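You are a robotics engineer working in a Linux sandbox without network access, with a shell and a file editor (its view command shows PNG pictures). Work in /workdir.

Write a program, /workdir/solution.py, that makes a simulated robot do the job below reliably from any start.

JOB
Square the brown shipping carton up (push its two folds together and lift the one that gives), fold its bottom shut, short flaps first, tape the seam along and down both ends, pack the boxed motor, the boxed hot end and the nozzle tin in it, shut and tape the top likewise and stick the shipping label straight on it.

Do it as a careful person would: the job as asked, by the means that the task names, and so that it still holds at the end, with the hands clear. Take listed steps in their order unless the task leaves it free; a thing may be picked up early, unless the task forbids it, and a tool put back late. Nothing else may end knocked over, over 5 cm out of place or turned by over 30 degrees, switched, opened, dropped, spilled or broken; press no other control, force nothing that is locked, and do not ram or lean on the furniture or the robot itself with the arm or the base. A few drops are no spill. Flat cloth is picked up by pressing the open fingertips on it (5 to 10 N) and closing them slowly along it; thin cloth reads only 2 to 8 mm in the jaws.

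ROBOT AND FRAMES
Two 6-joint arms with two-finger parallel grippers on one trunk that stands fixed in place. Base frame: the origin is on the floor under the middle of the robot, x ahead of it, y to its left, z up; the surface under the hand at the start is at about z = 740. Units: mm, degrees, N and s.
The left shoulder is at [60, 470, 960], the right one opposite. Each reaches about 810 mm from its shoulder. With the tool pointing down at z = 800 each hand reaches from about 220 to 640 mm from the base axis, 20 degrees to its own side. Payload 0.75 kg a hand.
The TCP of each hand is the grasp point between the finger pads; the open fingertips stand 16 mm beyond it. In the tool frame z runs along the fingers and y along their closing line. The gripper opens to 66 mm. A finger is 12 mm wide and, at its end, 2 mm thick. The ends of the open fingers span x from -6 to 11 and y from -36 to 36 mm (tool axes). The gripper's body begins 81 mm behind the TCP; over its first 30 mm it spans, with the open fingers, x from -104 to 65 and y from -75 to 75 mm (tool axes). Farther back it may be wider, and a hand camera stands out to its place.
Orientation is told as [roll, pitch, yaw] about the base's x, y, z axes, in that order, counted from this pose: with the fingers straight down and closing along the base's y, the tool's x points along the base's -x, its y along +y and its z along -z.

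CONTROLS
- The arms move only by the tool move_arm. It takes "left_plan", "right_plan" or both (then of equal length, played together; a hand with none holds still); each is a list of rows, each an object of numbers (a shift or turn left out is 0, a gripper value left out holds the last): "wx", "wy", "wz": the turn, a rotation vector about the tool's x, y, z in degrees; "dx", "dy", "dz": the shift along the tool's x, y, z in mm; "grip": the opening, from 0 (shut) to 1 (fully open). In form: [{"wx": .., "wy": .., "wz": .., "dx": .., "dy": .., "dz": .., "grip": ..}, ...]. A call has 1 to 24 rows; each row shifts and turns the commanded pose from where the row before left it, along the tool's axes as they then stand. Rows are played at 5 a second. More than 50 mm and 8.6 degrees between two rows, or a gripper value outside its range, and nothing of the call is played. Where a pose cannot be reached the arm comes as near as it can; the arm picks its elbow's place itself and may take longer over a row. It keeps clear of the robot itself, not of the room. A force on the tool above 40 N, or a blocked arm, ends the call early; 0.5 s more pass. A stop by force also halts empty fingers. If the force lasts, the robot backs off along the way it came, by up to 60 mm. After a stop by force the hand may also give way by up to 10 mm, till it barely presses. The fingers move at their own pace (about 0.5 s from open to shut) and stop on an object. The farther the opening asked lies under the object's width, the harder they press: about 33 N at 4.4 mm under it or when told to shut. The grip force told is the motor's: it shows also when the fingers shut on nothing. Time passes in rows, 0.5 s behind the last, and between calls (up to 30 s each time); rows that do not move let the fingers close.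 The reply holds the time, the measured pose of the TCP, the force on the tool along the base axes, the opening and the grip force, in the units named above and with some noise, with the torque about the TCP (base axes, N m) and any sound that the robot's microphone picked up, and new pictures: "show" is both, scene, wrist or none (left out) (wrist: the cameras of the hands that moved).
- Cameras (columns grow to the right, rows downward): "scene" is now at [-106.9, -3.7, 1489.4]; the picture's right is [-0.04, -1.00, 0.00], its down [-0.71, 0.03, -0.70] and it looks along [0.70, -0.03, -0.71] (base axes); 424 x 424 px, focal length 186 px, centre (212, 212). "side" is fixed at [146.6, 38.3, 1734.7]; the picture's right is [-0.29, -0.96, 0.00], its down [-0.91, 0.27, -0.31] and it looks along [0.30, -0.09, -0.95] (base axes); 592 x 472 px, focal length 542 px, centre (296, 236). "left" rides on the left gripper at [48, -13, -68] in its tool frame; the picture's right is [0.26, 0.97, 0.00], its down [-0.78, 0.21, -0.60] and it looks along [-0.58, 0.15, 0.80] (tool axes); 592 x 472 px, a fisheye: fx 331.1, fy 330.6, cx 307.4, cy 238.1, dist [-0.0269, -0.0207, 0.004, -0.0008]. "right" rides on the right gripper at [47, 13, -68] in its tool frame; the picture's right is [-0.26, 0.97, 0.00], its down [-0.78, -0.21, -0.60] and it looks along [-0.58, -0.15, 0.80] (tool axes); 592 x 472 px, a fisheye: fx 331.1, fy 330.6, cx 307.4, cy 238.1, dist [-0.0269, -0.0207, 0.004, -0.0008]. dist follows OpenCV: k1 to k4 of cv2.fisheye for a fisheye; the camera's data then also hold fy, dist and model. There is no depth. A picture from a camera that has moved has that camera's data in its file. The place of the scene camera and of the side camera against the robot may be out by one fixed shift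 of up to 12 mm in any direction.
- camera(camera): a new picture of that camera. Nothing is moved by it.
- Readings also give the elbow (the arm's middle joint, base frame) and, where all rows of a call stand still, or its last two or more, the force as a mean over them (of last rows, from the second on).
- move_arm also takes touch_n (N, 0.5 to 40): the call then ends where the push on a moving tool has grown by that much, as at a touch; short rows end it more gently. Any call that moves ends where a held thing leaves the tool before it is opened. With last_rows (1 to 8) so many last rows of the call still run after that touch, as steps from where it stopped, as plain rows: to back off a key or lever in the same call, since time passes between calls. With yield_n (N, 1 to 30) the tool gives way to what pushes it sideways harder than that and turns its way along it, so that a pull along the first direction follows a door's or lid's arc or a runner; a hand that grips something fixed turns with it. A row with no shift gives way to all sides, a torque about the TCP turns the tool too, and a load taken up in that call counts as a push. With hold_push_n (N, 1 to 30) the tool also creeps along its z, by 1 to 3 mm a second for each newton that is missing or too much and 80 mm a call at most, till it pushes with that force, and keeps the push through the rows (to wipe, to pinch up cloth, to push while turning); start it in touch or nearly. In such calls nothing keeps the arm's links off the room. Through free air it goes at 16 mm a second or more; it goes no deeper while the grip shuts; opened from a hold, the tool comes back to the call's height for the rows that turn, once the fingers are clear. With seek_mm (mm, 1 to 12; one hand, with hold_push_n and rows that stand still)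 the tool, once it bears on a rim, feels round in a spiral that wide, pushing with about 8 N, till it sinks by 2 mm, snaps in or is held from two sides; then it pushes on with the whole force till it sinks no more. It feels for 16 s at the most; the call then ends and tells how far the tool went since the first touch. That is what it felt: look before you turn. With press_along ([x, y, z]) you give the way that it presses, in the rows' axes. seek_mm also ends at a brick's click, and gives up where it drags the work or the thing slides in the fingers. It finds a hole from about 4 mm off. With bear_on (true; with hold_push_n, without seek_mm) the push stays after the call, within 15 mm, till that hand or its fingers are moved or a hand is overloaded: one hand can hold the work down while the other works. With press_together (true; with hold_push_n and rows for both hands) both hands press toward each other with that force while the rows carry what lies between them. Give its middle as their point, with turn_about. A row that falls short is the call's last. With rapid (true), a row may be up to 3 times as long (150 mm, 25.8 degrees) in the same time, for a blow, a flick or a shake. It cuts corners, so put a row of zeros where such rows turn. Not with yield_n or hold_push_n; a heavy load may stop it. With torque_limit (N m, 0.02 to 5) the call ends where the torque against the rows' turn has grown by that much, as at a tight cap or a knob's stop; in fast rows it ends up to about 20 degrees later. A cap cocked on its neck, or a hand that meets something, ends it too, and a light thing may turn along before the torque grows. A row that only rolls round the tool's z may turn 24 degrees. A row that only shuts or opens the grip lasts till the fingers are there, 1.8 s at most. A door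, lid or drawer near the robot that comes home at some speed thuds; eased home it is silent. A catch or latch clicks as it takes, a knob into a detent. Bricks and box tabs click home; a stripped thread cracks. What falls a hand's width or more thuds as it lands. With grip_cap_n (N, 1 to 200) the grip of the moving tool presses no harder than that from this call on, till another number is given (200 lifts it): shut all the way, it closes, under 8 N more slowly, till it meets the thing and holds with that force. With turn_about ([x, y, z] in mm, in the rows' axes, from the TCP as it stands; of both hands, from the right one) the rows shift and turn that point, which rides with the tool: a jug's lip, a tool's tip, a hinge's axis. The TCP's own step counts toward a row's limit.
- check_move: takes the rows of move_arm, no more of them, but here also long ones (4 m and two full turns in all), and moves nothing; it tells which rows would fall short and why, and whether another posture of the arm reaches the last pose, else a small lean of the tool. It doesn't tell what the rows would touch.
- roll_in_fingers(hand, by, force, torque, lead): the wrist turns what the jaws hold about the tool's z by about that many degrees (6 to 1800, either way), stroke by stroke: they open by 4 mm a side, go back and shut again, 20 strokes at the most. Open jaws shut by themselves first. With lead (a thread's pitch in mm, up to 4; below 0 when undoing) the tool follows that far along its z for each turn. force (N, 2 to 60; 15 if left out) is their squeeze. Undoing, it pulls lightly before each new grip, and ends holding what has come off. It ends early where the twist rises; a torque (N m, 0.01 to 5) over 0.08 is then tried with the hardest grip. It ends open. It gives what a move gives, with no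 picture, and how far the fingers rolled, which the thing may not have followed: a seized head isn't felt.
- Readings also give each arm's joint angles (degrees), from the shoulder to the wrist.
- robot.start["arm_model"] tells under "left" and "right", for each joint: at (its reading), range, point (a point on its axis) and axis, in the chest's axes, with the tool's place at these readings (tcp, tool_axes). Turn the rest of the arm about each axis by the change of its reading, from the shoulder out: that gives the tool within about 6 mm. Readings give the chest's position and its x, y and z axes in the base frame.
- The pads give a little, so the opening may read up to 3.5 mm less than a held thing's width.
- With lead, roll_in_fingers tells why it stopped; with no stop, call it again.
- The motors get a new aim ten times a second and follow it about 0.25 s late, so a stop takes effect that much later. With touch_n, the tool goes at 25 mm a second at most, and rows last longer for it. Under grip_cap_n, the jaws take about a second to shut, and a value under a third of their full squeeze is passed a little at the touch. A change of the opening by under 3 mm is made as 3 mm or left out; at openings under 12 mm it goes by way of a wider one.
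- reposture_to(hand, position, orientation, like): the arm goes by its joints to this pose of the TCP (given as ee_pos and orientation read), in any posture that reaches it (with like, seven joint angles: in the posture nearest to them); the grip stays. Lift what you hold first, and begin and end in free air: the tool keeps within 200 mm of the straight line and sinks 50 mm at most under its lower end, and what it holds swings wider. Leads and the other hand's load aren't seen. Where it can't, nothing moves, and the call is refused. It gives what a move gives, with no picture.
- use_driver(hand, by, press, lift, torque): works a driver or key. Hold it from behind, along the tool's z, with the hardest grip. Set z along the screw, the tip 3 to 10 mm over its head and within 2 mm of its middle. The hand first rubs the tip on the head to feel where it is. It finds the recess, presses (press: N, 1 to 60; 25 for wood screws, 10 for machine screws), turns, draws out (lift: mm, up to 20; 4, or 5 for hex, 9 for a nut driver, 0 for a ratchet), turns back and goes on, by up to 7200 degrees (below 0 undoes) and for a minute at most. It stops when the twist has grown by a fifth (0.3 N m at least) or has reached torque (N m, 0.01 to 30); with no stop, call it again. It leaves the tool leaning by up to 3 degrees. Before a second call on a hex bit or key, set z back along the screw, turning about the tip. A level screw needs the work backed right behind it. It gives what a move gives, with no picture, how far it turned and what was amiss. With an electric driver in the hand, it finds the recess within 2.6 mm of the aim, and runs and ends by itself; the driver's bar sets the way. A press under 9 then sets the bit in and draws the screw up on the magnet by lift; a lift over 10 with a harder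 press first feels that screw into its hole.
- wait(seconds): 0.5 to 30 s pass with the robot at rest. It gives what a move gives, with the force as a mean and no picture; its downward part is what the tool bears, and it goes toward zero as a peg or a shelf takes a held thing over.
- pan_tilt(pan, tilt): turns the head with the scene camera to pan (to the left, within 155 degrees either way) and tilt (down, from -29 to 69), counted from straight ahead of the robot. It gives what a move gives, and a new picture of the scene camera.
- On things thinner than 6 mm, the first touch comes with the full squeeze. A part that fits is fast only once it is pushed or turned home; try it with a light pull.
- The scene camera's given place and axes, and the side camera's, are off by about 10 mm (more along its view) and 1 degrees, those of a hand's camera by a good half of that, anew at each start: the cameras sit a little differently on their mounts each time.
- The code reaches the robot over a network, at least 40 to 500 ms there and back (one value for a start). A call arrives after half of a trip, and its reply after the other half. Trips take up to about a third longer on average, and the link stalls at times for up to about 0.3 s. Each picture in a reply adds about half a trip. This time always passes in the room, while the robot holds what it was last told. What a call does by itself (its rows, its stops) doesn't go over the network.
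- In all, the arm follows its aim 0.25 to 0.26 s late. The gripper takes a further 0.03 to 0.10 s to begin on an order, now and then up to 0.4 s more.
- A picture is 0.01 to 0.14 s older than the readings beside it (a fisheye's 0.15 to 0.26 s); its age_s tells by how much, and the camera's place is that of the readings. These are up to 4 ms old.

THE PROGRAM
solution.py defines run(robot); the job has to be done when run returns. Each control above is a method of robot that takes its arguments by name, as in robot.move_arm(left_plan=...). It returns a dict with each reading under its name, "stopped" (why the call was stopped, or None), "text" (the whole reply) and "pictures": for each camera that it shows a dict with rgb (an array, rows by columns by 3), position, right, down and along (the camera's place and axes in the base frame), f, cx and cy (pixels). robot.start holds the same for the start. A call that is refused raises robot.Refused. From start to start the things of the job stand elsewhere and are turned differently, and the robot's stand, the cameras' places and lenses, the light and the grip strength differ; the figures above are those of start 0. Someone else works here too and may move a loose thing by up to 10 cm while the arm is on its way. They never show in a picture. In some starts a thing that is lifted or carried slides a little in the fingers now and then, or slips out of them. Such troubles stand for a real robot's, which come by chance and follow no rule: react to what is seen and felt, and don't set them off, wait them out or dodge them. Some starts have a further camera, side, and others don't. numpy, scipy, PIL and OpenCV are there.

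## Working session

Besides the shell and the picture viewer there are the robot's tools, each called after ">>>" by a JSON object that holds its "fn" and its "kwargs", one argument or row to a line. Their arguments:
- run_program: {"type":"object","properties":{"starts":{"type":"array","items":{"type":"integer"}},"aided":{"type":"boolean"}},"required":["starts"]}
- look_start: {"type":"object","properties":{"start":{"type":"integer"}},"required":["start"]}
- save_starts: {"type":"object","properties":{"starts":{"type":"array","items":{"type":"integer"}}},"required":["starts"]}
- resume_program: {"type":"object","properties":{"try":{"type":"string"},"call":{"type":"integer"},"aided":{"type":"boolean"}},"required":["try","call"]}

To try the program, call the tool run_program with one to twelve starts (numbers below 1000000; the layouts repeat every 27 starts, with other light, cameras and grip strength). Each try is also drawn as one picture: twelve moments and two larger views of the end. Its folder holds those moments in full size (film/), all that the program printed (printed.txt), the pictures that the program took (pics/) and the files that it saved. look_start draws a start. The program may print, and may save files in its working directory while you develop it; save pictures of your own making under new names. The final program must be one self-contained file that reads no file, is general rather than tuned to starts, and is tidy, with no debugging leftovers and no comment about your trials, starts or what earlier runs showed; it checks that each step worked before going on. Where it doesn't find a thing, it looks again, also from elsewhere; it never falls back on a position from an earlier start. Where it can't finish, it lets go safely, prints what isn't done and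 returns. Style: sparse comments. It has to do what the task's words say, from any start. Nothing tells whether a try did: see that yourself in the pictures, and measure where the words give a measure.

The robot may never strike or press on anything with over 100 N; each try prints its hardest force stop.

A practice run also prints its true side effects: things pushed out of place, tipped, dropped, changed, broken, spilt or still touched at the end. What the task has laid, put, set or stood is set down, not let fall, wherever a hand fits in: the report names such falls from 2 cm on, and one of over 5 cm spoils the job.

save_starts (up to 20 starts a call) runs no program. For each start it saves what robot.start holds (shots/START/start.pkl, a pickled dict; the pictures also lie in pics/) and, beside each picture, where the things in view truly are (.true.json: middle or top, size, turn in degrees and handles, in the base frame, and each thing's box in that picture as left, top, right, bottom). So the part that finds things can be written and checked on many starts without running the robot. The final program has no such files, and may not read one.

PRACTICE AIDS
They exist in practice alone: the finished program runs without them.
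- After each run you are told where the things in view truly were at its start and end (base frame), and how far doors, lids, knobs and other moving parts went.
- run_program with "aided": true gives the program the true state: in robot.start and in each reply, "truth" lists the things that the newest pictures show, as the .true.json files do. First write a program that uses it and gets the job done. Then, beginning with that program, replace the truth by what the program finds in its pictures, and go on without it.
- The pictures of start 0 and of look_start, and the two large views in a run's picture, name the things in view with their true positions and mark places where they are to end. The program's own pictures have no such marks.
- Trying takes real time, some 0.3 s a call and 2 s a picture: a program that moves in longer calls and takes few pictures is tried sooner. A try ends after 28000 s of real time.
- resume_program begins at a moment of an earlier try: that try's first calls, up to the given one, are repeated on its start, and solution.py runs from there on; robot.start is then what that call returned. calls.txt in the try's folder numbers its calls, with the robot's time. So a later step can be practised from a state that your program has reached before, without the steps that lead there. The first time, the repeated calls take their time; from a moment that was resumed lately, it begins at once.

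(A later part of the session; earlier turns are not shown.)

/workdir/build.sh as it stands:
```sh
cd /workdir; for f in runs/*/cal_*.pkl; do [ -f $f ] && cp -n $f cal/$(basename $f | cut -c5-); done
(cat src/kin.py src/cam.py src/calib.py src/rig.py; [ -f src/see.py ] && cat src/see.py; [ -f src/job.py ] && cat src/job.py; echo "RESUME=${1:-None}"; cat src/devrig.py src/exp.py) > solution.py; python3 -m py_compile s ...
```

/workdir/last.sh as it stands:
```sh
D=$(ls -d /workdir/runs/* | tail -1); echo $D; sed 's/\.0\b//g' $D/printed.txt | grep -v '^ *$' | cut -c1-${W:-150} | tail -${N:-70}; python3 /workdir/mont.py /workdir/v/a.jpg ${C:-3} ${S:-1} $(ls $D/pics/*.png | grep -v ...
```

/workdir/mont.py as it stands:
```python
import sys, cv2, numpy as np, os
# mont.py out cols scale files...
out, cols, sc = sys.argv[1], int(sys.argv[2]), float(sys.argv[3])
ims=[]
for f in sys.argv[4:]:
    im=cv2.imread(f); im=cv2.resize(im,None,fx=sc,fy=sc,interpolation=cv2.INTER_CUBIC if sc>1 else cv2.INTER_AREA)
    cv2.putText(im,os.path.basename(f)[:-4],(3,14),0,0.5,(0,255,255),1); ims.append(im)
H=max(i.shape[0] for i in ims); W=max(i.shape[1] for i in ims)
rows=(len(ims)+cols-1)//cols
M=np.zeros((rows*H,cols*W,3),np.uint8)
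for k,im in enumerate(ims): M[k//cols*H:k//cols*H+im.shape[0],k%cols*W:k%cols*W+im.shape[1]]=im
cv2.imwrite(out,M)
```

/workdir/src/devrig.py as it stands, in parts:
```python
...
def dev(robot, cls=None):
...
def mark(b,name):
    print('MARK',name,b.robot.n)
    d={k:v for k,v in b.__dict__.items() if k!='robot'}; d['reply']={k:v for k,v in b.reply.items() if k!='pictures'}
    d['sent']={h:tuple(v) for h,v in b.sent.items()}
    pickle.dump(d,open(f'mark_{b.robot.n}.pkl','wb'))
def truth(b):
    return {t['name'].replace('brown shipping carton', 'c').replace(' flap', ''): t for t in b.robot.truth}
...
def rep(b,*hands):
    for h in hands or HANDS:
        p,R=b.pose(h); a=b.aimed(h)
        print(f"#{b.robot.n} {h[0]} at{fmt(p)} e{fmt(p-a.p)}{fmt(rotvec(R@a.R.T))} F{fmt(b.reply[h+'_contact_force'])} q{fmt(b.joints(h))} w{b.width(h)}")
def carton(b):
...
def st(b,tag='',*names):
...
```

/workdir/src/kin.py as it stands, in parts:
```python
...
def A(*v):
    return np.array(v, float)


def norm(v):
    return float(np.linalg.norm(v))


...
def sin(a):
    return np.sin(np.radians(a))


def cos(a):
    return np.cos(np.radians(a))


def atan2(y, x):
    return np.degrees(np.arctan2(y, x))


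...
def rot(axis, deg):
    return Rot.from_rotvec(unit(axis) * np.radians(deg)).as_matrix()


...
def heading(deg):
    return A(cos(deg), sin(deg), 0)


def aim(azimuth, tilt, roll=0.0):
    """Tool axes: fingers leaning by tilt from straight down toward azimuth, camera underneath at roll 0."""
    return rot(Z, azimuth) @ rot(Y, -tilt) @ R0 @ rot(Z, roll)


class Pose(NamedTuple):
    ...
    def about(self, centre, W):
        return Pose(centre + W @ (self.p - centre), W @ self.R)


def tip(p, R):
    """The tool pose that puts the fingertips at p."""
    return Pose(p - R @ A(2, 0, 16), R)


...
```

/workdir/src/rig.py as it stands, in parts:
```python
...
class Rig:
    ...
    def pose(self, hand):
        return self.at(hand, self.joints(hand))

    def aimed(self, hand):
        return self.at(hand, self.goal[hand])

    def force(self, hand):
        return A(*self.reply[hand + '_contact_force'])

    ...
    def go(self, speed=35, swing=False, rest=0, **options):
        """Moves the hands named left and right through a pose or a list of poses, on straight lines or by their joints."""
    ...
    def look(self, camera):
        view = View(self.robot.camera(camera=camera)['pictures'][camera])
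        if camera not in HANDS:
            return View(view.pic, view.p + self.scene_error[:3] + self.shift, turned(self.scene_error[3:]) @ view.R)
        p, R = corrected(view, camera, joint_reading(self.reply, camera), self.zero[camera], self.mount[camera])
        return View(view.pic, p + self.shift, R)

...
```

```bash
cd /workdir; ls runs/032_start0/pics; python3 mont.py v/a.jpg 2 1 runs/032_start0/pics/*1_left.png runs/032_start0/pics/*2_right.png 2>&1 || python3 mont.py v/a.jpg 2 1 $(ls runs/032_start0/pics/*.png | tail -2)
```

```text
012_left.json
012_left.png
013_right.json
013_right.png
[ WARN:0@0.010] global loadsave.cpp:275 findDecoder imread_('runs/032_start0/pics/*1_left.png'): can't open/read file: check file path/integrity
Traceback (most recent call last):
  File "/workdir/mont.py", line 6, in <module>
    im=cv2.imread(f); im=cv2.resize(im,None,fx=sc,fy=sc,interpolation=cv2.INTER_CUBIC if sc>1 else cv2.INTER_AREA)
                         ~~~~~~~~~~^^^^^^^^^^^^^^^^^^^^^^^^^^^^^^^^^^^^^^^^^^^^^^^^^^^^^^^^^^^^^^^^^^^^^^^^^^^^^^^
cv2.error: OpenCV(4.12.0) /io/opencv/modules/imgproc/src/resize.cpp:4208: error: (-215:Assertion failed) !ssize.empty() in function 'resize'
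```

View /workdir/v/a.jpg

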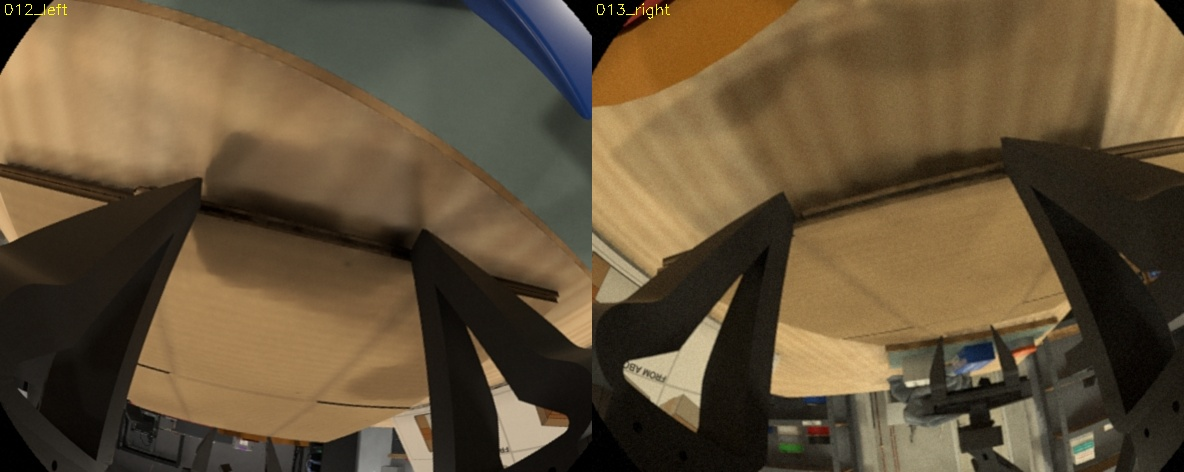

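```bash
cd /workdir && cat > src/exp.py <<'E'
def corner(p,R): return Pose(p-R@A(-6,0,16),R)
def cz(b,h):
    p,R=b.pose(h); return (p+R@A(-6,0,16))[2]
def trial(b,tl,zr,tr):
    T = truth(b); yaw = T['c inside']['yaw']
    u = heading(yaw); v = heading(yaw+90)
    c = A(*T['c inside']['top']) + 44.5*v; c[2]=740
    Rf = c + 260*u; L = c - 120*u+13.2*sin(tl)*Z; RL=aim(yaw,tl); RR=aim(yaw+180,-8)
    b.go(left=[corner(L-10*u+30*Z,RL),corner(L-10*u+8*Z,RL),corner(L-5*u,RL)],right=[corner(Rf+10*u+30*Z,RR),corner(Rf+10*u+(zr+3)*Z,RR),corner(Rf-6*u+zr*Z,RR)],speed=15)
    o=[]
    for i in range(5):
        e=740+zr-cz(b,'right'); o.append(f'{e:.1f}')
        if abs(e)<0.6: break
        b.go(right=b.aimed('right')+e*Z-1.0*u)
    b.go(left=corner(L+9*u,RL),speed=6); o.append(f"z {cz(b,'left'):.1f} {cz(b,'right'):.1f}")
    def hold(a,sq):
        k=min(1,a/10)
        F=L+220*u+150*(u*cos(a)+Z*sin(a))
        return dict(left=corner(L+(0.7*sq)*u-0.3*max(sq,0)*X,RL), right=corner(F-sq*u-0.4*max(sq,0)*X,aim(yaw+180,-8+(tr+8)*k)))
    for a,sq in ((2,10),(11,12),(12,18),(12,24),(12,30),(12,38),(18,38)):
        b.go(**hold(a,sq),speed=12); c=carton(b); o.append(f"{c[4]:.0f}/{c[1][2]*57:.0f}/{norm(b.force('left')):.0f}")
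        if c[4]>5: break
    print(tl,zr,tr,'|',*o)
    for a,sq in ((10,12),(2,0),(2,-12)): b.go(**hold(a,sq),speed=12)
    b.go(**{h:p+30*Z for h,p in hold(0,-12).items()})
def run(robot):
    b=dev(robot); b.look('scene'); b.shift=A(0,0,-5.7)
    b.go(left=tip(A(425,225,810),aim(-83,5)), right=tip(A(474,-171,810),aim(97,-8)), swing=True)
    for t in ((15,9,22),(15,7.5,22),(15,10.5,22),(10,9,22),(20,9,22),(15,9,10),(15,9,35)):
        trial(b,*t)
E
sh build.sh
```

```text
(no output)
```

>>> {"fn": "run_program", "kwargs": {
  "starts": [0],
  "aided": true
}}

```text
start 0: the program ran to its end; ended at 147 s after 119 calls; force stops 1, the hardest at 40 N; side effects: none; picture: runs/033_start0/film.png
truly, at the start (base frame, mm): brown shipping carton middle [442.0, 99.0, 742.0], turned -83.0 degrees; boxed motor middle [524.0, 314.0, 775.0], turned -95.0 degrees; brown shipping carton inside top [398.0, 94.0, 818.0], turned -83.0 degrees; boxed hot end middle [433.0, 330.0, 769.0], turned -104.0 degrees; nozzle tin middle [344.0, 342.0, 766.0], turned -100.0 degrees; shipping label middle [396.0, -428.0, 829.0], turned -93.0 degrees; brown shipping carton back bottom flap middle [373.0, -61.0, 751.0], turned to 0.0 degrees (shut 90.0, open 0.0); brown shipping carton back wall middle [461.0, -50.0, 751.0], turned to 178.0 degrees (shut 90.0, open 0.0); brown shipping carton front bottom flap middle [354.0, 88.0, 742.0], turned to 0.0 degrees (shut 90.0, open 0.0); brown shipping carton left bottom flap middle [354.0, 123.0, 748.0], turned to 0.0 degrees (shut 90.0, open 0.0); brown shipping carton back top flap middle [550.0, -38.0, 751.0], turned to 0.0 degrees (shut 90.0, open 0.0); red tape gun middle [466.0, -283.0, 783.0], turned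 -1.0 degrees; order board middle [435.0, 330.0, 747.0], turned -100.0 degrees; brown shipping carton left wall middle [438.0, 134.0, 748.0], turned to 2.0 degrees (shut 90.0, open 0.0); brown shipping carton front top flap middle [531.0, 110.0, 742.0], turned to 0.0 degrees (shut 90.0, open 0.0); brown shipping carton left top flap middle [522.0, 145.0, 748.0], turned to 0.0 degrees (shut 90.0, open 0.0)
truly, at the end (base frame, mm): brown shipping carton middle [461.0, 40.0, 742.0], turned -88.0 degrees; boxed motor middle [524.0, 314.0, 775.0], turned -95.0 degrees; brown shipping carton inside top [416.0, 38.0, 818.0], turned -88.0 degrees; boxed hot end middle [433.0, 330.0, 769.0], turned -104.0 degrees; nozzle tin middle [344.0, 342.0, 766.0], turned -100.0 degrees; shipping label middle [396.0, -428.0, 829.0], turned -93.0 degrees; red tape gun middle [464.0, -303.0, 783.0], turned -5.0 degrees; brown shipping carton right wall middle [469.0, -145.0, 744.0], turned to 2.0 degrees (shut 90.0, open 0.0); brown shipping carton left wall middle [459.0, 75.0, 748.0], turned to 2.0 degrees (shut 90.0, open 0.0); brown shipping carton back wall middle [467.0, -110.0, 751.0], turned to 178.0 degrees (shut 90.0, open 0.0); brown shipping carton right bottom flap middle [384.0, -149.0, 744.0], turned to 0.0 degrees (shut 90.0, open 0.0); brown shipping carton left bottom flap middle [374.0, 71.0, 748.0], turned to 0.0 degrees (shut 90.0, open 0.0); brown shipping carton left top flap middle [544.0, 79.0, 748.0], turned to 0.0 degrees (shut 90.0, open 0.0); packing tool board middle [464.0, -364.0, 747.0], turned -93.0 degrees; brown shipping carton back bottom flap middle [378.0, -114.0, 751.0], turned to 0.1 degrees (shut 90.0, open 0.0); order board middle [435.0,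 330.0, 747.0], turned -100.0 degrees
truly, parts that move: brown shipping carton back bottom flap turns from 90 (shut) to 0 (open) degrees: 0 at the start, 0 to 0.1 on the way, 0.1 at the end; brown shipping carton back wall turns from 90 (shut) to 0 (open) degrees: 178 at the start, 178 to 178 on the way, 178 at the end; brown shipping carton front bottom flap turns from 90 (shut) to 0 (open) degrees: 0 at the start, 0 to 0 on the way, 0 at the end; brown shipping carton left bottom flap turns from 90 (shut) to 0 (open) degrees: 0 at the start, 0 to 0 on the way, 0 at the end; brown shipping carton back top flap turns from 90 (shut) to 0 (open) degrees: 0 at the start, 0 to 0 on the way, 0 at the end; brown shipping carton left wall turns from 90 (shut) to 0 (open) degrees: 2 at the start, 2 to 2 on the way, 2 at the end; brown shipping carton front top flap turns from 90 (shut) to 0 (open) degrees: 0 at the start, 0 to 0 on the way, 0 at the end; brown shipping carton left top flap turns from 90 (shut) to 0 (open) degrees: 0 at the start, 0 to 0 on the way, 0 at the end
15 9 22 | 2.4 0.9 -0.5 z 742.6 749.9 2/-2/10 2/-1/1 2/-2/8 2/-1/5 2/0/10 2/0/10 2/0/8
15 7.5 22 | 2.6 -0.2 z 743.1 748.1 2/-2/11 2/0/2 2/0/9 2/0/12 2/0/8 2/0/9 2/0/9
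15 10.5 22 | 0.5 z 742.9 749.5 2/-2/10 2/-1/3 2/0/9 2/0/10 2/0/10 2/0/8 2/0/9
STOP 52 stopped in row 1 (right hand): the force on the tool passed its limit at 40 N (t
10 9 22 | -2.9 -2.9 -2.4 -2.0 -2.1 z 744.1 751.3 2/-1/10 2/0/7 2/0/8 2/0/10 2/0/12 2/0/16 2/0/15
20 9 22 | -6.4 -1.0 -1.0 1.2 1.1 z 746.0 748.4 2/-1/11 2/0/5 2/0/8 2/0/11 2/0/15 2/0/16 2/0/16
15 9 10 | -7.3 -3.7 -3.7 1.6 1.6 z 743.0 750.1 2/-1/12 2/0/6 2/0/7 2/0/11 2/0/12 2/0/13 2/0/12
15 9 35 | -6.4 -4.2 -3.8 -3.7 -3.9 z 743.8 752.0 2/0/12 2/0/5 2/0/8 2/0/12 2/0/12 2/0/15 2/0/12
```

```bash
cd /workdir && cat > src/exp.py <<'E'
def corner(p,R): return Pose(p-R@A(-6,0,16),R)
def trial(b,vr,sq0,dy,tl=4):
    T = truth(b); yaw = T['c inside']['yaw']
    u = heading(yaw); v = heading(yaw+90)
    c = A(*T['c inside']['top']) + 44.5*v; c[2]=741
    L = c - 110*u; RL=aim(yaw,tl); RR=aim(yaw+180+dy,-5); o=[]
    def hold(a,sq,roll):
        F=L+220*u+150*(u*cos(a)+Z*sin(a))-sq*u-0.4*max(sq,0)*X
        return dict(left=corner(L+(0.55*sq-4)*u-8*v-0.3*max(sq,0)*X,RL), right=corner(F+vr*v,RR).about(F+(vr+34)*v,rot(u,roll)))
    b.go(**{h:p+30*Z for h,p in hold(0,-12,0).items()})
    for t in ((0.5,-12,0),(1,14,0),(14,18,0),(14,18,6),(14,18,12),(14,18,18),(14,26,24)):
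        b.go(**hold(*t),speed=12); c=carton(b); T=truth(b); o.append(f"{c[4]:.0f}/{c[1][2]*57:.0f}/{norm(b.force('left')):.0f}/{T.get('c back bottom',{}).get('now')}")
        if c[4]>8: break
    print(vr,sq0,dy,'|',*o[1:])
    for t in ((10,12,0),(1,0,0),(1,-12,0)): b.go(**hold(*t),speed=12)
    b.go(**{h:p+30*Z for h,p in hold(0,-12,0).items()})
def run(robot):
    b=dev(robot); b.look('scene'); b.shift=A(0,0,-5.7)
    b.go(left=tip(A(425,225,810),aim(-83,5)), right=tip(A(404,-181,810),aim(97,-8)), swing=True)
    for t in ((-68,18,0),(-68,18,-3),(-68,18,3),(-60,18,0),(-76,18,-6)):
        trial(b,*t)
E
sh build.sh
```

```text
(no output)
```

>>> {"fn": "run_program", "kwargs": {
  "starts": [0],
  "aided": true
}}

```text
start 0: the program ran to its end; ended at 83 s after 65 calls; force stops 1, the hardest at 40 N; side effects: none; picture: runs/034_start0/film.png
truly, at the start (base frame, mm): brown shipping carton middle [442.0, 99.0, 742.0], turned -83.0 degrees; boxed motor middle [524.0, 314.0, 775.0], turned -95.0 degrees; brown shipping carton inside top [398.0, 94.0, 818.0], turned -83.0 degrees; boxed hot end middle [433.0, 330.0, 769.0], turned -104.0 degrees; nozzle tin middle [344.0, 342.0, 766.0], turned -100.0 degrees; shipping label middle [396.0, -428.0, 829.0], turned -93.0 degrees; brown shipping carton back bottom flap middle [373.0, -61.0, 751.0], turned to 0.0 degrees (shut 90.0, open 0.0); brown shipping carton back wall middle [461.0, -50.0, 751.0], turned to 178.0 degrees (shut 90.0, open 0.0); brown shipping carton front bottom flap middle [354.0, 88.0, 742.0], turned to 0.0 degrees (shut 90.0, open 0.0); brown shipping carton left bottom flap middle [354.0, 123.0, 748.0], turned to 0.0 degrees (shut 90.0, open 0.0); brown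 shipping carton back top flap middle [550.0, -38.0, 751.0], turned to 0.0 degrees (shut 90.0, open 0.0); red tape gun middle [466.0, -283.0, 783.0], turned -1.0 degrees; order board middle [435.0, 330.0, 747.0], turned -100.0 degrees; brown shipping carton left wall middle [438.0, 134.0, 748.0], turned to 2.0 degrees (shut 90.0, open 0.0); brown shipping carton front top flap middle [531.0, 110.0, 742.0], turned to 0.0 degrees (shut 90.0, open 0.0); brown shipping carton left top flap middle [522.0, 145.0, 748.0], turned to 0.0 degrees (shut 90.0, open 0.0)
truly, at the end (base frame, mm): brown shipping carton middle [437.0, 52.0, 742.0], turned -81.0 degrees; boxed motor middle [524.0, 314.0, 775.0], turned -95.0 degrees; brown shipping carton inside top [393.0, 44.0, 818.0], turned -81.0 degrees; boxed hot end middle [433.0, 330.0, 769.0], turned -104.0 degrees; nozzle tin middle [344.0, 342.0, 766.0], turned -100.0 degrees; shipping label middle [396.0, -428.0, 829.0], turned -93.0 degrees; red tape gun middle [466.0, -283.0, 783.0], turned -1.0 degrees; brown shipping carton right bottom flap middle [384.0, -145.0, 744.0], turned to 0.0 degrees (shut 90.0, open 0.0); brown shipping carton left wall middle [431.0, 86.0, 748.0], turned to 2.0 degrees (shut 90.0, open 0.0); brown shipping carton right wall middle [467.0, -131.0, 744.0], turned to 2.0 degrees (shut 90.0, open 0.0); brown shipping carton left bottom flap middle [347.0, 72.0, 748.0], turned to 0.1 degrees (shut 90.0, open 0.0); brown shipping carton back bottom flap middle [374.0, -111.0, 751.0], turned to 0.4 degrees (shut 90.0, open 0.0); brown shipping carton left top flap middle [515.0, 100.0, 748.0], turned to 0.1 degrees (shut 90.0, open 0.0); packing tool board middle [464.0, -364.0, 747.0], turned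 -93.0 degrees; brown shipping carton back wall middle [462.0, -96.0, 751.0], turned to 178.0 degrees (shut 90.0, open 0.0); order board middle [435.0, 330.0, 747.0], turned -100.0 degrees
truly, parts that move: brown shipping carton back bottom flap turns from 90 (shut) to 0 (open) degrees: 0 at the start, -0.2 to 0.6 on the way, 0.4 at the end; brown shipping carton back wall turns from 90 (shut) to 0 (open) degrees: 178 at the start, 178 to 178 on the way, 178 at the end; brown shipping carton front bottom flap turns from 90 (shut) to 0 (open) degrees: 0 at the start, 0 to 0 on the way, 0 at the end; brown shipping carton left bottom flap turns from 90 (shut) to 0 (open) degrees: 0 at the start, 0 to 0.1 on the way, 0.1 at the end; brown shipping carton back top flap turns from 90 (shut) to 0 (open) degrees: 0 at the start, 0 to 0.4 on the way, 0.4 at the end; brown shipping carton left wall turns from 90 (shut) to 0 (open) degrees: 2 at the start, 2 to 2 on the way, 2 at the end; brown shipping carton front top flap turns from 90 (shut) to 0 (open) degrees: 0 at the start, 0 to 0.1 on the way, 0.1 at the end; brown shipping carton left top flap turns from 90 (shut) to 0 (open) degrees: 0 at the start, 0 to 0.1 on the way, 0.1 at the end
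-68 18 0 | 2/0/13/0.0 2/3/15/0.0 2/2/12/0.4 2/1/11/0.4 2/0/11/0.4 2/-1/20/0.6
-68 18 -3 | 2/0/11/0.0 2/4/14/-0.2 2/0/11/0.2 2/0/10/0.2 2/0/10/0.2 2/0/13/0.5
-68 18 3 | 2/0/15/0.4 2/5/14/0.4 2/0/12/0.4 2/0/11/0.4 2/0/11/0.4 2/0/16/0.5
-60 18 0 | 2/0/9/0.4 2/0/10/0.4 2/0/10/0.4 2/0/9/0.4 2/0/11/0.4 2/0/14/0.5
STOP 56 stopped in row 3 (right hand): the force on the tool passed its limit at 40 N (t
-76 18 -6 | 2/0/8/0.4 2/0/2/0.4 2/0/1/0.4 2/0/1/0.4 2/0/1/0.4 2/0/7/0.4
```

```bash
cd /workdir && python3 - <<'E'
s=open('src/exp.py').read()
s=s.replace("        if c[4]>8: break","        rep(b); st(b,t); print(b.reply['right_ft_torque']); b.look('right')")
s=s.replace("((0.5,-12,0),(1,14,0),(14,18,0),(14,18,6),(14,18,12),(14,18,18),(14,26,24))","((0.5,-12,0),(1,18,0),(14,26,0),(14,26,8),(14,26,16))")
s=s.replace("((-68,18,0),(-68,18,-3),(-68,18,3),(-60,18,0),(-76,18,-6))","((-58,18,0),)")
s=s.replace("    for t in ((10,12,0)","    return\n    for t in ((10,12,0)")
open('src/exp.py','w').write(s)
E
sh build.sh
```

```text
(no output)
```

>>> {"fn": "run_program", "kwargs": {
  "starts": [0],
  "aided": true
}}

```text
start 0: the program ran to its end; ended at 16 s after 16 calls; force stops 0; side effects: carton left is still touched; picture: runs/035_start0/film.png
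truly, at the start (base frame, mm): brown shipping carton middle [442.0, 99.0, 742.0], turned -83.0 degrees; boxed motor middle [524.0, 314.0, 775.0], turned -95.0 degrees; brown shipping carton inside top [398.0, 94.0, 818.0], turned -83.0 degrees; boxed hot end middle [433.0, 330.0, 769.0], turned -104.0 degrees; nozzle tin middle [344.0, 342.0, 766.0], turned -100.0 degrees; shipping label middle [396.0, -428.0, 829.0], turned -93.0 degrees; brown shipping carton back bottom flap middle [373.0, -61.0, 751.0], turned to 0.0 degrees (shut 90.0, open 0.0); brown shipping carton back wall middle [461.0, -50.0, 751.0], turned to 178.0 degrees (shut 90.0, open 0.0); brown shipping carton front bottom flap middle [354.0, 88.0, 742.0], turned to 0.0 degrees (shut 90.0, open 0.0); brown shipping carton left bottom flap middle [354.0, 123.0, 748.0], turned to 0.0 degrees (shut 90.0, open 0.0); brown shipping carton back top flap middle [550.0, -38.0, 751.0], turned to 0.0 degrees (shut 90.0, open 0.0); red tape gun middle [466.0, -283.0, 783.0], turned -1.0 degrees; order board middle [435.0, 330.0, 747.0], turned -100.0 degrees; brown shipping carton left wall middle [438.0, 134.0, 748.0], turned to 2.0 degrees (shut 90.0, open 0.0); brown shipping carton front top flap middle [531.0, 110.0, 742.0], turned to 0.0 degrees (shut 90.0, open 0.0); brown shipping carton left top flap middle [522.0, 145.0, 748.0], turned to 0.0 degrees (shut 90.0, open 0.0)
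truly, at the end (base frame, mm): brown shipping carton middle [445.0, 97.0, 742.0], turned -82.0 degrees; boxed motor middle [524.0, 314.0, 775.0], turned -95.0 degrees; brown shipping carton inside top [400.0, 91.0, 818.0], turned -82.0 degrees; boxed hot end middle [433.0, 330.0, 769.0], turned -104.0 degrees; nozzle tin middle [344.0, 342.0, 766.0], turned -100.0 degrees; shipping label middle [396.0, -428.0, 829.0], turned -93.0 degrees; brown shipping carton right bottom flap middle [386.0, -98.0, 745.0], turned to 0.4 degrees (shut 90.0, open 0.0); brown shipping carton left wall middle [440.0, 132.0, 748.0], turned to 2.0 degrees (shut 90.0, open 0.0); brown shipping carton back bottom flap middle [377.0, -63.0, 751.0], turned to -0.1 degrees (shut 90.0, open 0.0); brown shipping carton right wall middle [470.0, -86.0, 744.0], turned to 2.0 degrees (shut 90.0, open 0.0); brown shipping carton left bottom flap middle [356.0, 121.0, 748.0], turned to 0.0 degrees (shut 90.0, open 0.0); brown shipping carton back wall middle [465.0, -51.0, 751.0], turned to 178.0 degrees (shut 90.0, open 0.0); order board middle [435.0, 330.0, 747.0], turned -100.0 degrees; brown shipping carton left top flap middle [524.0, 144.0, 749.0], turned to -1.1 degrees (shut 90.0, open 0.0); brown shipping carton front bottom flap middle [357.0, 85.0, 742.0], turned to 0.2 degrees (shut 90.0, open 0.0); brown shipping carton front top flap middle [533.0, 109.0, 742.0], turned to 0.8 degrees (shut 90.0, open 0.0)
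truly, parts that move: brown shipping carton back bottom flap turns from 90 (shut) to 0 (open) degrees: 0 at the start, -0.2 to 0 on the way, -0.1 at the end; brown shipping carton back wall turns from 90 (shut) to 0 (open) degrees: 178 at the start, 178 to 178 on the way, 178 at the end; brown shipping carton front bottom flap turns from 90 (shut) to 0 (open) degrees: 0 at the start, 0 to 0.2 on the way, 0.2 at the end; brown shipping carton left bottom flap turns from 90 (shut) to 0 (open) degrees: 0 at the start, 0 to 0 on the way, 0 at the end; brown shipping carton back top flap turns from 90 (shut) to 0 (open) degrees: 0 at the start, 0 to 0 on the way, 0 at the end; brown shipping carton left wall turns from 90 (shut) to 0 (open) degrees: 2 at the start, 2 to 2 on the way, 2 at the end; brown shipping carton front top flap turns from 90 (shut) to 0 (open) degrees: 0 at the start, 0 to 0.8 on the way, 0.8 at the end; brown shipping carton left top flap turns from 90 (shut) to 0 (open) degrees: 0 at the start, -1.1 to 0 on the way, -1.1 at the end
#7 l at[415 227 756] e[-3 2 -0][0 0 0] F[1 0 10] q[33 33 103 4 42 -53] w65.8
#7 r at[417 -184 757] e[-1 -2 -2][-0 0 -0] F[1 1 3] q[40 40 90 -5 54 -53] w66.1
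 T (0.5, -12, 0)  a=2 c[452 24 746] l-83/0 hz-0.00
[-0.12, 0.25, -0.03]
#9 l at[419 223 756] e[3 14 -1][1 1 2] F[-7 11 6] q[33 34 101 4 43 -51] w65.8
#9 r at[409 -161 757] e[2 -8 -3][-1 0 -2] F[-9 -12 4] q[43 41 86 -5 56 -49] w65.8
 T (1, 18, 0)  a=2 c[452 30 746] l-83/0 hz-0.00
[0.13, -0.18, -0.05]
#11 l at[419 222 755] e[5 18 -1][1 0 1] F[-10 15 12] q[34 34 101 3 43 -51] w65.8
#11 r at[410 -159 785] e[7 -19 -8][-2 1 -2] F[1 -7 -7] q[44 39 85 -5 61 -49] w66.1
 T (14, 26, 0)  a=2 c[452 31 760] l-83/5 hz-0.00
[0.15, -0.07, -0.03]
#13 l at[418 216 755] e[4 11 -1][1 0 2] F[-4 8 6] q[34 35 100 4 43 -49] w66.1
#13 r at[398 -142 784] e[-2 -1 -5][-1 0 0] F[8 7 -4] q[48 36 91 -12 51 -42] w66.1
 T (14, 26, 8)  a=2 c[455 25 746] l-83/0 hz-0.00
[-0.07, 0.19, -0.03]
#15 l at[418 214 756] e[4 10 -1][1 0 2] F[-5 8 6] q[34 35 100 4 43 -49] w66.1
#15 r at[398 -142 779] e[-2 -2 -5][-1 1 0] F[8 8 -5] q[50 34 97 -22 43 -31] w66.1
 T (14, 26, 16)  a=2 c[455 24 746] l-82/0 hz-0.00
[-0.12, 0.18, -0.11]
-58 18 0 | 2/0/15/0.0 2/5/22/-0.2 2/0/11/-0.1 2/0/11/-0.1
```

```bash
cd /workdir && N=0 C=2 P=4 sh last.sh
```

```text
/workdir/runs/035_start0
```

View /workdir/v/a.jpg

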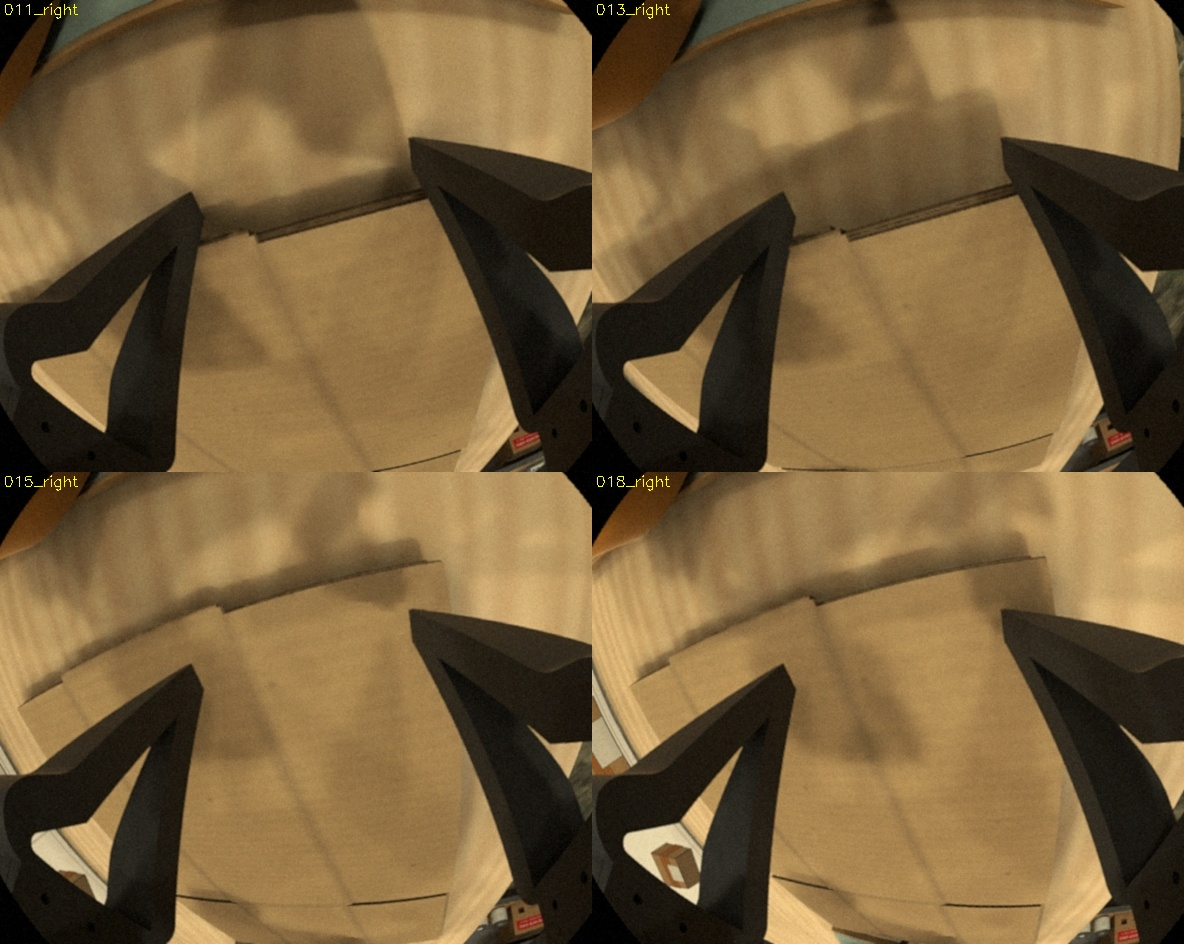

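```bash
cd /workdir
cat > src/exp.py <<'E'
def corner(p,R): return Pose(p-R@A(-6,0,16),R)
def cz(b,h):
    p,R=b.pose(h); return (p+R@A(-6,0,16))[2]
def trial(b,zr,vr,dy,seq):
    T = truth(b); yaw = T['c inside']['yaw']
    u = heading(yaw); v = heading(yaw+90)
    c = A(*T['c inside']['top']) + 44.5*v; c[2]=740
    L = c - 110*u; RL=aim(yaw,18); o=[]
    def hold(a,sq,roll,tr=13 if zr>5 else 8):
        F=L+220*u+150*(u*cos(a)+Z*sin(a))-(sq+5)*u-0.4*max(sq,0)*X+zr*Z
        return dict(left=corner(L+(0.55*sq-7)*u+0.15*vr*v-0.3*max(sq,0)*X+5*Z,RL), right=corner(F+vr*v,aim(yaw+180+dy,tr)).about(F+(vr+34)*v,rot(u,-roll)))
    b.go(**{h:p+30*Z for h,p in hold(0,-16,0).items()}); b.go(**hold(0,-16,0),speed=12);  b.go(**hold(0,0,0),speed=6)
    if zr>5:
        want=740+zr
        for i in range(4):
            e=want-cz(b,'right')
            if abs(e)<0.8: break
            zr+=e; b.go(**hold(0,i,0))
    for t in seq:
        b.go(**hold(*t),speed=10); c=carton(b); T=truth(b); o.append(f"{c[4]:.0f}/{c[1][2]*57:.0f}/{norm(b.force('left')):.0f}/{T.get('c back bottom',{}).get('now',-9):.0f}")
        if t[0]==0: o.append(f"z {cz(b,'left'):.1f} {cz(b,'right'):.1f}")
        if c[4]>8: break
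    print(round(L[1]),zr,vr,dy,'|',*o)
    for t in ((8,12,0),(0,0,0),(0,-16,0)): b.go(**hold(*t),speed=12)
    b.go(**{h:p+30*Z for h,p in hold(0,-16,0).items()})
def run(robot):
    b=dev(robot); b.look('scene'); b.shift=A(0,0,-5.7)
    b.go(left=tip(A(425,225,810),aim(-83,5)), right=tip(A(404,-181,810),aim(97,-8)), swing=True)
    S1=((0,16,0),(8,22,0,18),(12,28,0,24),(12,36,0,24),(18,36,0,24))
    S2=((0,16,0),(8,22,0,12),(10,26,8,12),(10,26,16,12),(10,32,24,12))
    for t in ((9,0,0,S1),(1,-66,3,S2),(8,0,0,S1),(1,-66,6,S2),(10,0,0,S1),(1,-66,-4,S2)):
        trial(b,*t)
E
sh build.sh
```

```text
(no output)
```

>>> {"fn": "run_program", "kwargs": {
  "starts": [0],
  "aided": true
}}

```text
start 0: the program ran to its end; ended at 101 s after 82 calls; force stops 1, the hardest at 41 N; side effects: none; picture: runs/036_start0/film.png
truly, at the start (base frame, mm): brown shipping carton middle [442.0, 99.0, 742.0], turned -83.0 degrees; boxed motor middle [524.0, 314.0, 775.0], turned -95.0 degrees; brown shipping carton inside top [398.0, 94.0, 818.0], turned -83.0 degrees; boxed hot end middle [433.0, 330.0, 769.0], turned -104.0 degrees; nozzle tin middle [344.0, 342.0, 766.0], turned -100.0 degrees; shipping label middle [396.0, -428.0, 829.0], turned -93.0 degrees; brown shipping carton back bottom flap middle [373.0, -61.0, 751.0], turned to 0.0 degrees (shut 90.0, open 0.0); brown shipping carton back wall middle [461.0, -50.0, 751.0], turned to 178.0 degrees (shut 90.0, open 0.0); brown shipping carton front bottom flap middle [354.0, 88.0, 742.0], turned to 0.0 degrees (shut 90.0, open 0.0); brown shipping carton left bottom flap middle [354.0, 123.0, 748.0], turned to 0.0 degrees (shut 90.0, open 0.0); brown shipping carton back top flap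 middle [550.0, -38.0, 751.0], turned to 0.0 degrees (shut 90.0, open 0.0); red tape gun middle [466.0, -283.0, 783.0], turned -1.0 degrees; order board middle [435.0, 330.0, 747.0], turned -100.0 degrees; brown shipping carton left wall middle [438.0, 134.0, 748.0], turned to 2.0 degrees (shut 90.0, open 0.0); brown shipping carton front top flap middle [531.0, 110.0, 742.0], turned to 0.0 degrees (shut 90.0, open 0.0); brown shipping carton left top flap middle [522.0, 145.0, 748.0], turned to 0.0 degrees (shut 90.0, open 0.0)
truly, at the end (base frame, mm): brown shipping carton middle [453.0, 96.0, 742.0], turned -91.0 degrees; boxed motor middle [524.0, 314.0, 775.0], turned -95.0 degrees; brown shipping carton inside top [409.0, 97.0, 819.0], turned -91.0 degrees; boxed hot end middle [433.0, 330.0, 769.0], turned -104.0 degrees; nozzle tin middle [344.0, 342.0, 766.0], turned -100.0 degrees; shipping label middle [396.0, -428.0, 829.0], turned -93.0 degrees; brown shipping carton left wall middle [454.0, 131.0, 748.0], turned to 2.0 degrees (shut 90.0, open 0.0); brown shipping carton left bottom flap middle [369.0, 133.0, 748.0], turned to 0.4 degrees (shut 90.0, open 0.0); red tape gun middle [466.0, -285.0, 783.0], turned -2.0 degrees; brown shipping carton front bottom flap middle [365.0, 98.0, 742.0], turned to -0.0 degrees (shut 90.0, open 0.0); order board middle [435.0, 330.0, 747.0], turned -100.0 degrees; brown shipping carton right bottom flap middle [364.0, -87.0, 744.0], turned to 0.1 degrees (shut 90.0, open 0.0); brown shipping carton left top flap middle [539.0, 129.0, 748.0], turned to 0.1 degrees (shut 90.0, open 0.0); brown shipping carton right wall middle [449.0, -89.0, 744.0], turned to 2.0 degrees (shut 90.0, open 0.0); brown shipping carton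 front top flap middle [542.0, 94.0, 742.0], turned to 0.1 degrees (shut 90.0, open 0.0); packing tool board middle [464.0, -364.0, 747.0], turned -93.0 degrees
truly, parts that move: brown shipping carton back bottom flap turns from 90 (shut) to 0 (open) degrees: 0 at the start, 0 to 0.1 on the way, 0.1 at the end; brown shipping carton back wall turns from 90 (shut) to 0 (open) degrees: 178 at the start, 176.9 to 178 on the way, 178 at the end; brown shipping carton front bottom flap turns from 90 (shut) to 0 (open) degrees: 0 at the start, 0 to 0.2 on the way, -0 at the end; brown shipping carton left bottom flap turns from 90 (shut) to 0 (open) degrees: 0 at the start, 0 to 0.4 on the way, 0.4 at the end; brown shipping carton back top flap turns from 90 (shut) to 0 (open) degrees: 0 at the start, 0 to 0.1 on the way, 0.1 at the end; brown shipping carton left wall turns from 90 (shut) to 0 (open) degrees: 2 at the start, 2 to 3.1 on the way, 2 at the end; brown shipping carton front top flap turns from 90 (shut) to 0 (open) degrees: 0 at the start, 0 to 0.2 on the way, 0.1 at the end; brown shipping carton left top flap turns from 90 (shut) to 0 (open) degrees: 0 at the start, 0 to 0.1 on the way, 0.1 at the end
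209 14.35802068611008 0 0 | 2/0/11/0 z 743.9 750.2 2/0/6/0 2/0/4/0 2/0/8/0 2/0/6/0
197 1 -66 3 | 2/0/7/0 z 743.4 742.0 2/2/15/0 2/3/16/0 2/3/16/0 2/3/16/0
200 9.540901794548745 0 0 | 2/0/11/0 z 743.7 748.2 2/2/12/0 2/3/14/0 2/3/20/0 3/5/19/0
205 1 -66 6 | 2/0/9/0 z 743.8 741.8 2/2/12/0 2/3/12/0 2/3/12/0 2/3/15/0
207 12.295989084353323 0 0 | 2/0/11/0 z 743.7 750.2 2/0/7/0 2/0/5/0 2/0/8/0 2/0/4/0
STOP 72 stopped in row 3 (right hand): the force on the tool passed its limit at 41 N (t
182 1 -66 -4 | 2/0/7/0 z 751.4 746.1 2/0/9/0 2/0/6/0 2/0/6/0 2/0/7/0
```

```bash
cd /workdir
cat > src/exp.py <<'E'
def corner(p,R): return Pose(p-R@A(-6,0,16),R)
def cp(b,h):
    p,R=b.pose(h); return p+R@A(-6,0,16)
def crack(b,zr):
    T = truth(b); yaw = T['c inside']['yaw']
    u = heading(yaw); v = heading(yaw+90)
    c = A(*T['c inside']['top']) + 44.5*v; c[2]=740
    L = c - 110*u; RL=aim(yaw,18); o=[]
    def hold(a,sq,tr=13):
        F=L+370*(u*cos(a)+Z*sin(a))-(sq+5)*u-0.4*max(sq,0)*X+zr*Z
        return dict(left=corner(L+(0.55*sq-7)*u-0.3*max(sq,0)*X+5*Z,RL), right=corner(F,rot(u,1.5)@aim(yaw+180,tr)))
    b.go(**{h:[p+30*Z,p] for h,p in hold(0,-16).items()},speed=15);  b.go(**hold(0,0),speed=6)
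    want=740+zr
    for i in range(5):
        e=want-cp(b,'right')[2]; o.append(f'{e:.1f}')
        if abs(e)<0.8: break
        zr+=0.8*e; b.go(**hold(0,i))
    for t in ((0,16),(3,22,18),(5,30,24),(7,38,24),(10,38,24),(13,40,24)):
        b.go(**hold(*t),speed=10); c=carton(b); D=norm(cp(b,'left')-cp(b,'right')); o.append(f"{c[4]:.0f}/{c[1][2]*57:.0f}/{norm(b.force('left')):.0f}/{D:.0f}")
        if t[0]==0: o.append(f"z {cp(b,'left')[2]:.1f} {cp(b,'right')[2]:.1f}")
        if D<362: break
    print(round(L[1]),'|',*o)
    if c[4]>8: return L,yaw
    for t in ((3,12),(0,0),(0,-16)): b.go(**hold(*t),speed=12)
    b.go(**{h:p+30*Z for h,p in hold(0,-16).items()})
def run(robot):
    b=dev(robot); b.look('scene'); b.shift=A(0,0,-5.7)
    b.go(left=tip(A(425,225,810),aim(-83,15)), right=tip(A(474,-181,810),aim(97,10)), swing=True)
    for zr in (7.5,7.5,8.3,7):
        r=crack(b,zr)
        if r: break
    else: return
    L,yaw=r; mid=L+185*heading(yaw)
    def hold(a,k,sq=0,roll=0,tl=60,tr=45,z=0):
        D=np.sqrt(220**2+150**2+2*220*150*cos(a))-2*sq; ph=atan2(150*sin(a),220+150*cos(a)); y=yaw+(-90-yaw)*k
        d=heading(y)*cos(ph*(1-k))+Z*sin(ph*(1-k))
        m=mid+(A(440,20,740)-mid)*k+Z*(5+D/2*d[2]+220*sin(ph*k)+10*k+z); W=rot(Y,roll)
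        return dict(left=corner(m-d*D/2,W@aim(y,30+(tl-30)*k)),right=corner(m+d*D/2,W@aim(y+180,24+(tr-24)*k)))
    for t in ((45,0,4),(60,0),(70,.3),(85,.6),(100,1),(120,1),(133,1),(135,1,6)):
        b.go(**hold(*t),speed=14); st(b,t)
    rep(b); mark(b,'bent')
    for t in ((135,1,6,0,75,75),(135,1,6,15,75,75,10),(135,1,6,45,75,75,50),(135,1,6,90,75,75,40)):
        b.go(**hold(*t),speed=20); st(b,t)
    rep(b); b.look('left'); b.look('right'); mark(b,'rolled')
E
sh build.sh
```

```text
(no output)
```

>>> {"fn": "run_program", "kwargs": {
  "starts": [0],
  "aided": true
}}

```text
start 0: the program ran to its end; ended at 73 s after 65 calls; force stops 0; side effects: none; picture: runs/037_start0/film.png
truly, at the start (base frame, mm): brown shipping carton middle [442.0, 99.0, 742.0], turned -83.0 degrees; boxed motor middle [524.0, 314.0, 775.0], turned -95.0 degrees; brown shipping carton inside top [398.0, 94.0, 818.0], turned -83.0 degrees; boxed hot end middle [433.0, 330.0, 769.0], turned -104.0 degrees; nozzle tin middle [344.0, 342.0, 766.0], turned -100.0 degrees; shipping label middle [396.0, -428.0, 829.0], turned -93.0 degrees; brown shipping carton back bottom flap middle [373.0, -61.0, 751.0], turned to 0.0 degrees (shut 90.0, open 0.0); brown shipping carton back wall middle [461.0, -50.0, 751.0], turned to 178.0 degrees (shut 90.0, open 0.0); brown shipping carton front bottom flap middle [354.0, 88.0, 742.0], turned to 0.0 degrees (shut 90.0, open 0.0); brown shipping carton left bottom flap middle [354.0, 123.0, 748.0], turned to 0.0 degrees (shut 90.0, open 0.0); brown shipping carton back top flap middle [550.0, -38.0, 751.0], turned to 0.0 degrees (shut 90.0, open 0.0); red tape gun middle [466.0, -283.0, 783.0], turned -1.0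 degrees; order board middle [435.0, 330.0, 747.0], turned -100.0 degrees; brown shipping carton left wall middle [438.0, 134.0, 748.0], turned to 2.0 degrees (shut 90.0, open 0.0); brown shipping carton front top flap middle [531.0, 110.0, 742.0], turned to 0.0 degrees (shut 90.0, open 0.0); brown shipping carton left top flap middle [522.0, 145.0, 748.0], turned to 0.0 degrees (shut 90.0, open 0.0)
truly, at the end (base frame, mm): brown shipping carton middle [445.0, 110.0, 742.0], turned -87.0 degrees; boxed motor middle [524.0, 315.0, 775.0], turned -95.0 degrees; brown shipping carton inside top [400.0, 108.0, 818.0], turned -87.0 degrees; boxed hot end middle [433.0, 331.0, 769.0], turned -104.0 degrees; nozzle tin middle [344.0, 342.0, 766.0], turned -100.0 degrees; shipping label middle [396.0, -428.0, 829.0], turned -93.0 degrees; order board middle [435.0, 330.0, 747.0], turned -100.0 degrees; brown shipping carton left wall middle [443.0, 146.0, 748.0], turned to 2.0 degrees (shut 90.0, open 0.0); red tape gun middle [466.0, -283.0, 783.0], turned -1.0 degrees; brown shipping carton right wall middle [453.0, -75.0, 744.0], turned to 2.0 degrees (shut 90.0, open 0.0); brown shipping carton left bottom flap middle [359.0, 142.0, 748.0], turned to 0.2 degrees (shut 90.0, open 0.0); brown shipping carton left top flap middle [528.0, 149.0, 748.0], turned to 0.0 degrees (shut 90.0, open 0.0); brown shipping carton right bottom flap middle [368.0, -78.0, 744.0], turned to -0.0 degrees (shut 90.0, open 0.0); brown shipping carton back wall middle [452.0, -39.0, 751.0], turned to 178.0 degrees (shut 90.0, open 0.0); brown shipping carton front bottom flap middle [356.0, 106.0, 742.0], turned to 0.1 degrees (shut 90.0, open 0.0); brown shipping carton front top flap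 middle [534.0, 114.0, 742.0], turned to 0.4 degrees (shut 90.0, open 0.0)
truly, parts that move: brown shipping carton back bottom flap turns from 90 (shut) to 0 (open) degrees: 0 at the start, 0 to 0.5 on the way, 0.5 at the end; brown shipping carton back wall turns from 90 (shut) to 0 (open) degrees: 178 at the start, 177.9 to 178 on the way, 178 at the end; brown shipping carton front bottom flap turns from 90 (shut) to 0 (open) degrees: 0 at the start, 0 to 0.1 on the way, 0.1 at the end; brown shipping carton left bottom flap turns from 90 (shut) to 0 (open) degrees: 0 at the start, 0 to 0.2 on the way, 0.2 at the end; brown shipping carton back top flap turns from 90 (shut) to 0 (open) degrees: 0 at the start, 0 to 0.4 on the way, 0.4 at the end; brown shipping carton left wall turns from 90 (shut) to 0 (open) degrees: 2 at the start, 2 to 2.2 on the way, 2 at the end; brown shipping carton front top flap turns from 90 (shut) to 0 (open) degrees: 0 at the start, 0 to 0.4 on the way, 0.4 at the end; brown shipping carton left top flap turns from 90 (shut) to 0 (open) degrees: 0 at the start, 0 to 0.1 on the way, 0 at the end
209 | 2.5 2.3 1.4 1.5 -0.8 2/0/9/363 z 743.6 749.3 2/2/13/363 2/4/14/363 2/6/18/363 2/9/17/364 2/12/17/364
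211 | 1.7 -0.1 2/0/11/364 z 743.6 746.6 2/2/13/364 2/3/13/363 2/5/18/363 2/8/18/364 2/11/18/364
217 | 2.1 1.8 1.8 1.8 -0.4 2/0/5/364 z 743.6 750.7 2/2/7/363 2/4/11/364 2/6/14/364 2/9/14/364 2/12/14/366
218 | 2.0 1.4 1.2 0.4 2/0/11/365 z 743.7 747.5 2/2/10/364 2/3/12/364 2/5/15/363 2/9/13/364 2/11/14/365
```

```bash
cd /workdir
python3 - <<'E'
s=open('src/exp.py').read()
s=s.replace("A(-6,0,16)","A(-2.7,0,16)")
s=s.replace("""    def hold(a,sq,tr=13):
        F=L+370*(u*cos(a)+Z*sin(a))-(sq+5)*u-0.4*max(sq,0)*X+zr*Z
        return dict(left=corner(L+(0.55*sq-7)*u-0.3*max(sq,0)*X+5*Z,RL), right=corner(F,rot(u,1.5)@aim(yaw+180,tr)))
""","""    def hold(k,sq):
        F=L+370*u+45*k*Z-(sq+3)*u-0.4*max(sq,0)*X+zr*Z
        return dict(left=corner(L+(0.65*sq-3)*u-0.3*max(sq,0)*X+(3.5+22*k)*Z,aim(yaw,19+13*k)), right=corner(F,aim(yaw+180,15+15*k)))
""")
s=s.replace("((0,16),(3,22,18),(5,30,24),(7,38,24),(10,38,24),(13,40,24))","((0,14),(.5,18),(1,22),(1,28),(1,34),(1,40),(1,46),(1,52))").replace("D<362","D<367")
s=s.replace("((3,12),(0,0),(0,-16))","((.3,14),(0,0),(0,-16))")
open('src/exp.py','w').write(s)
E
sh build.sh
```

```text
(no output)
```

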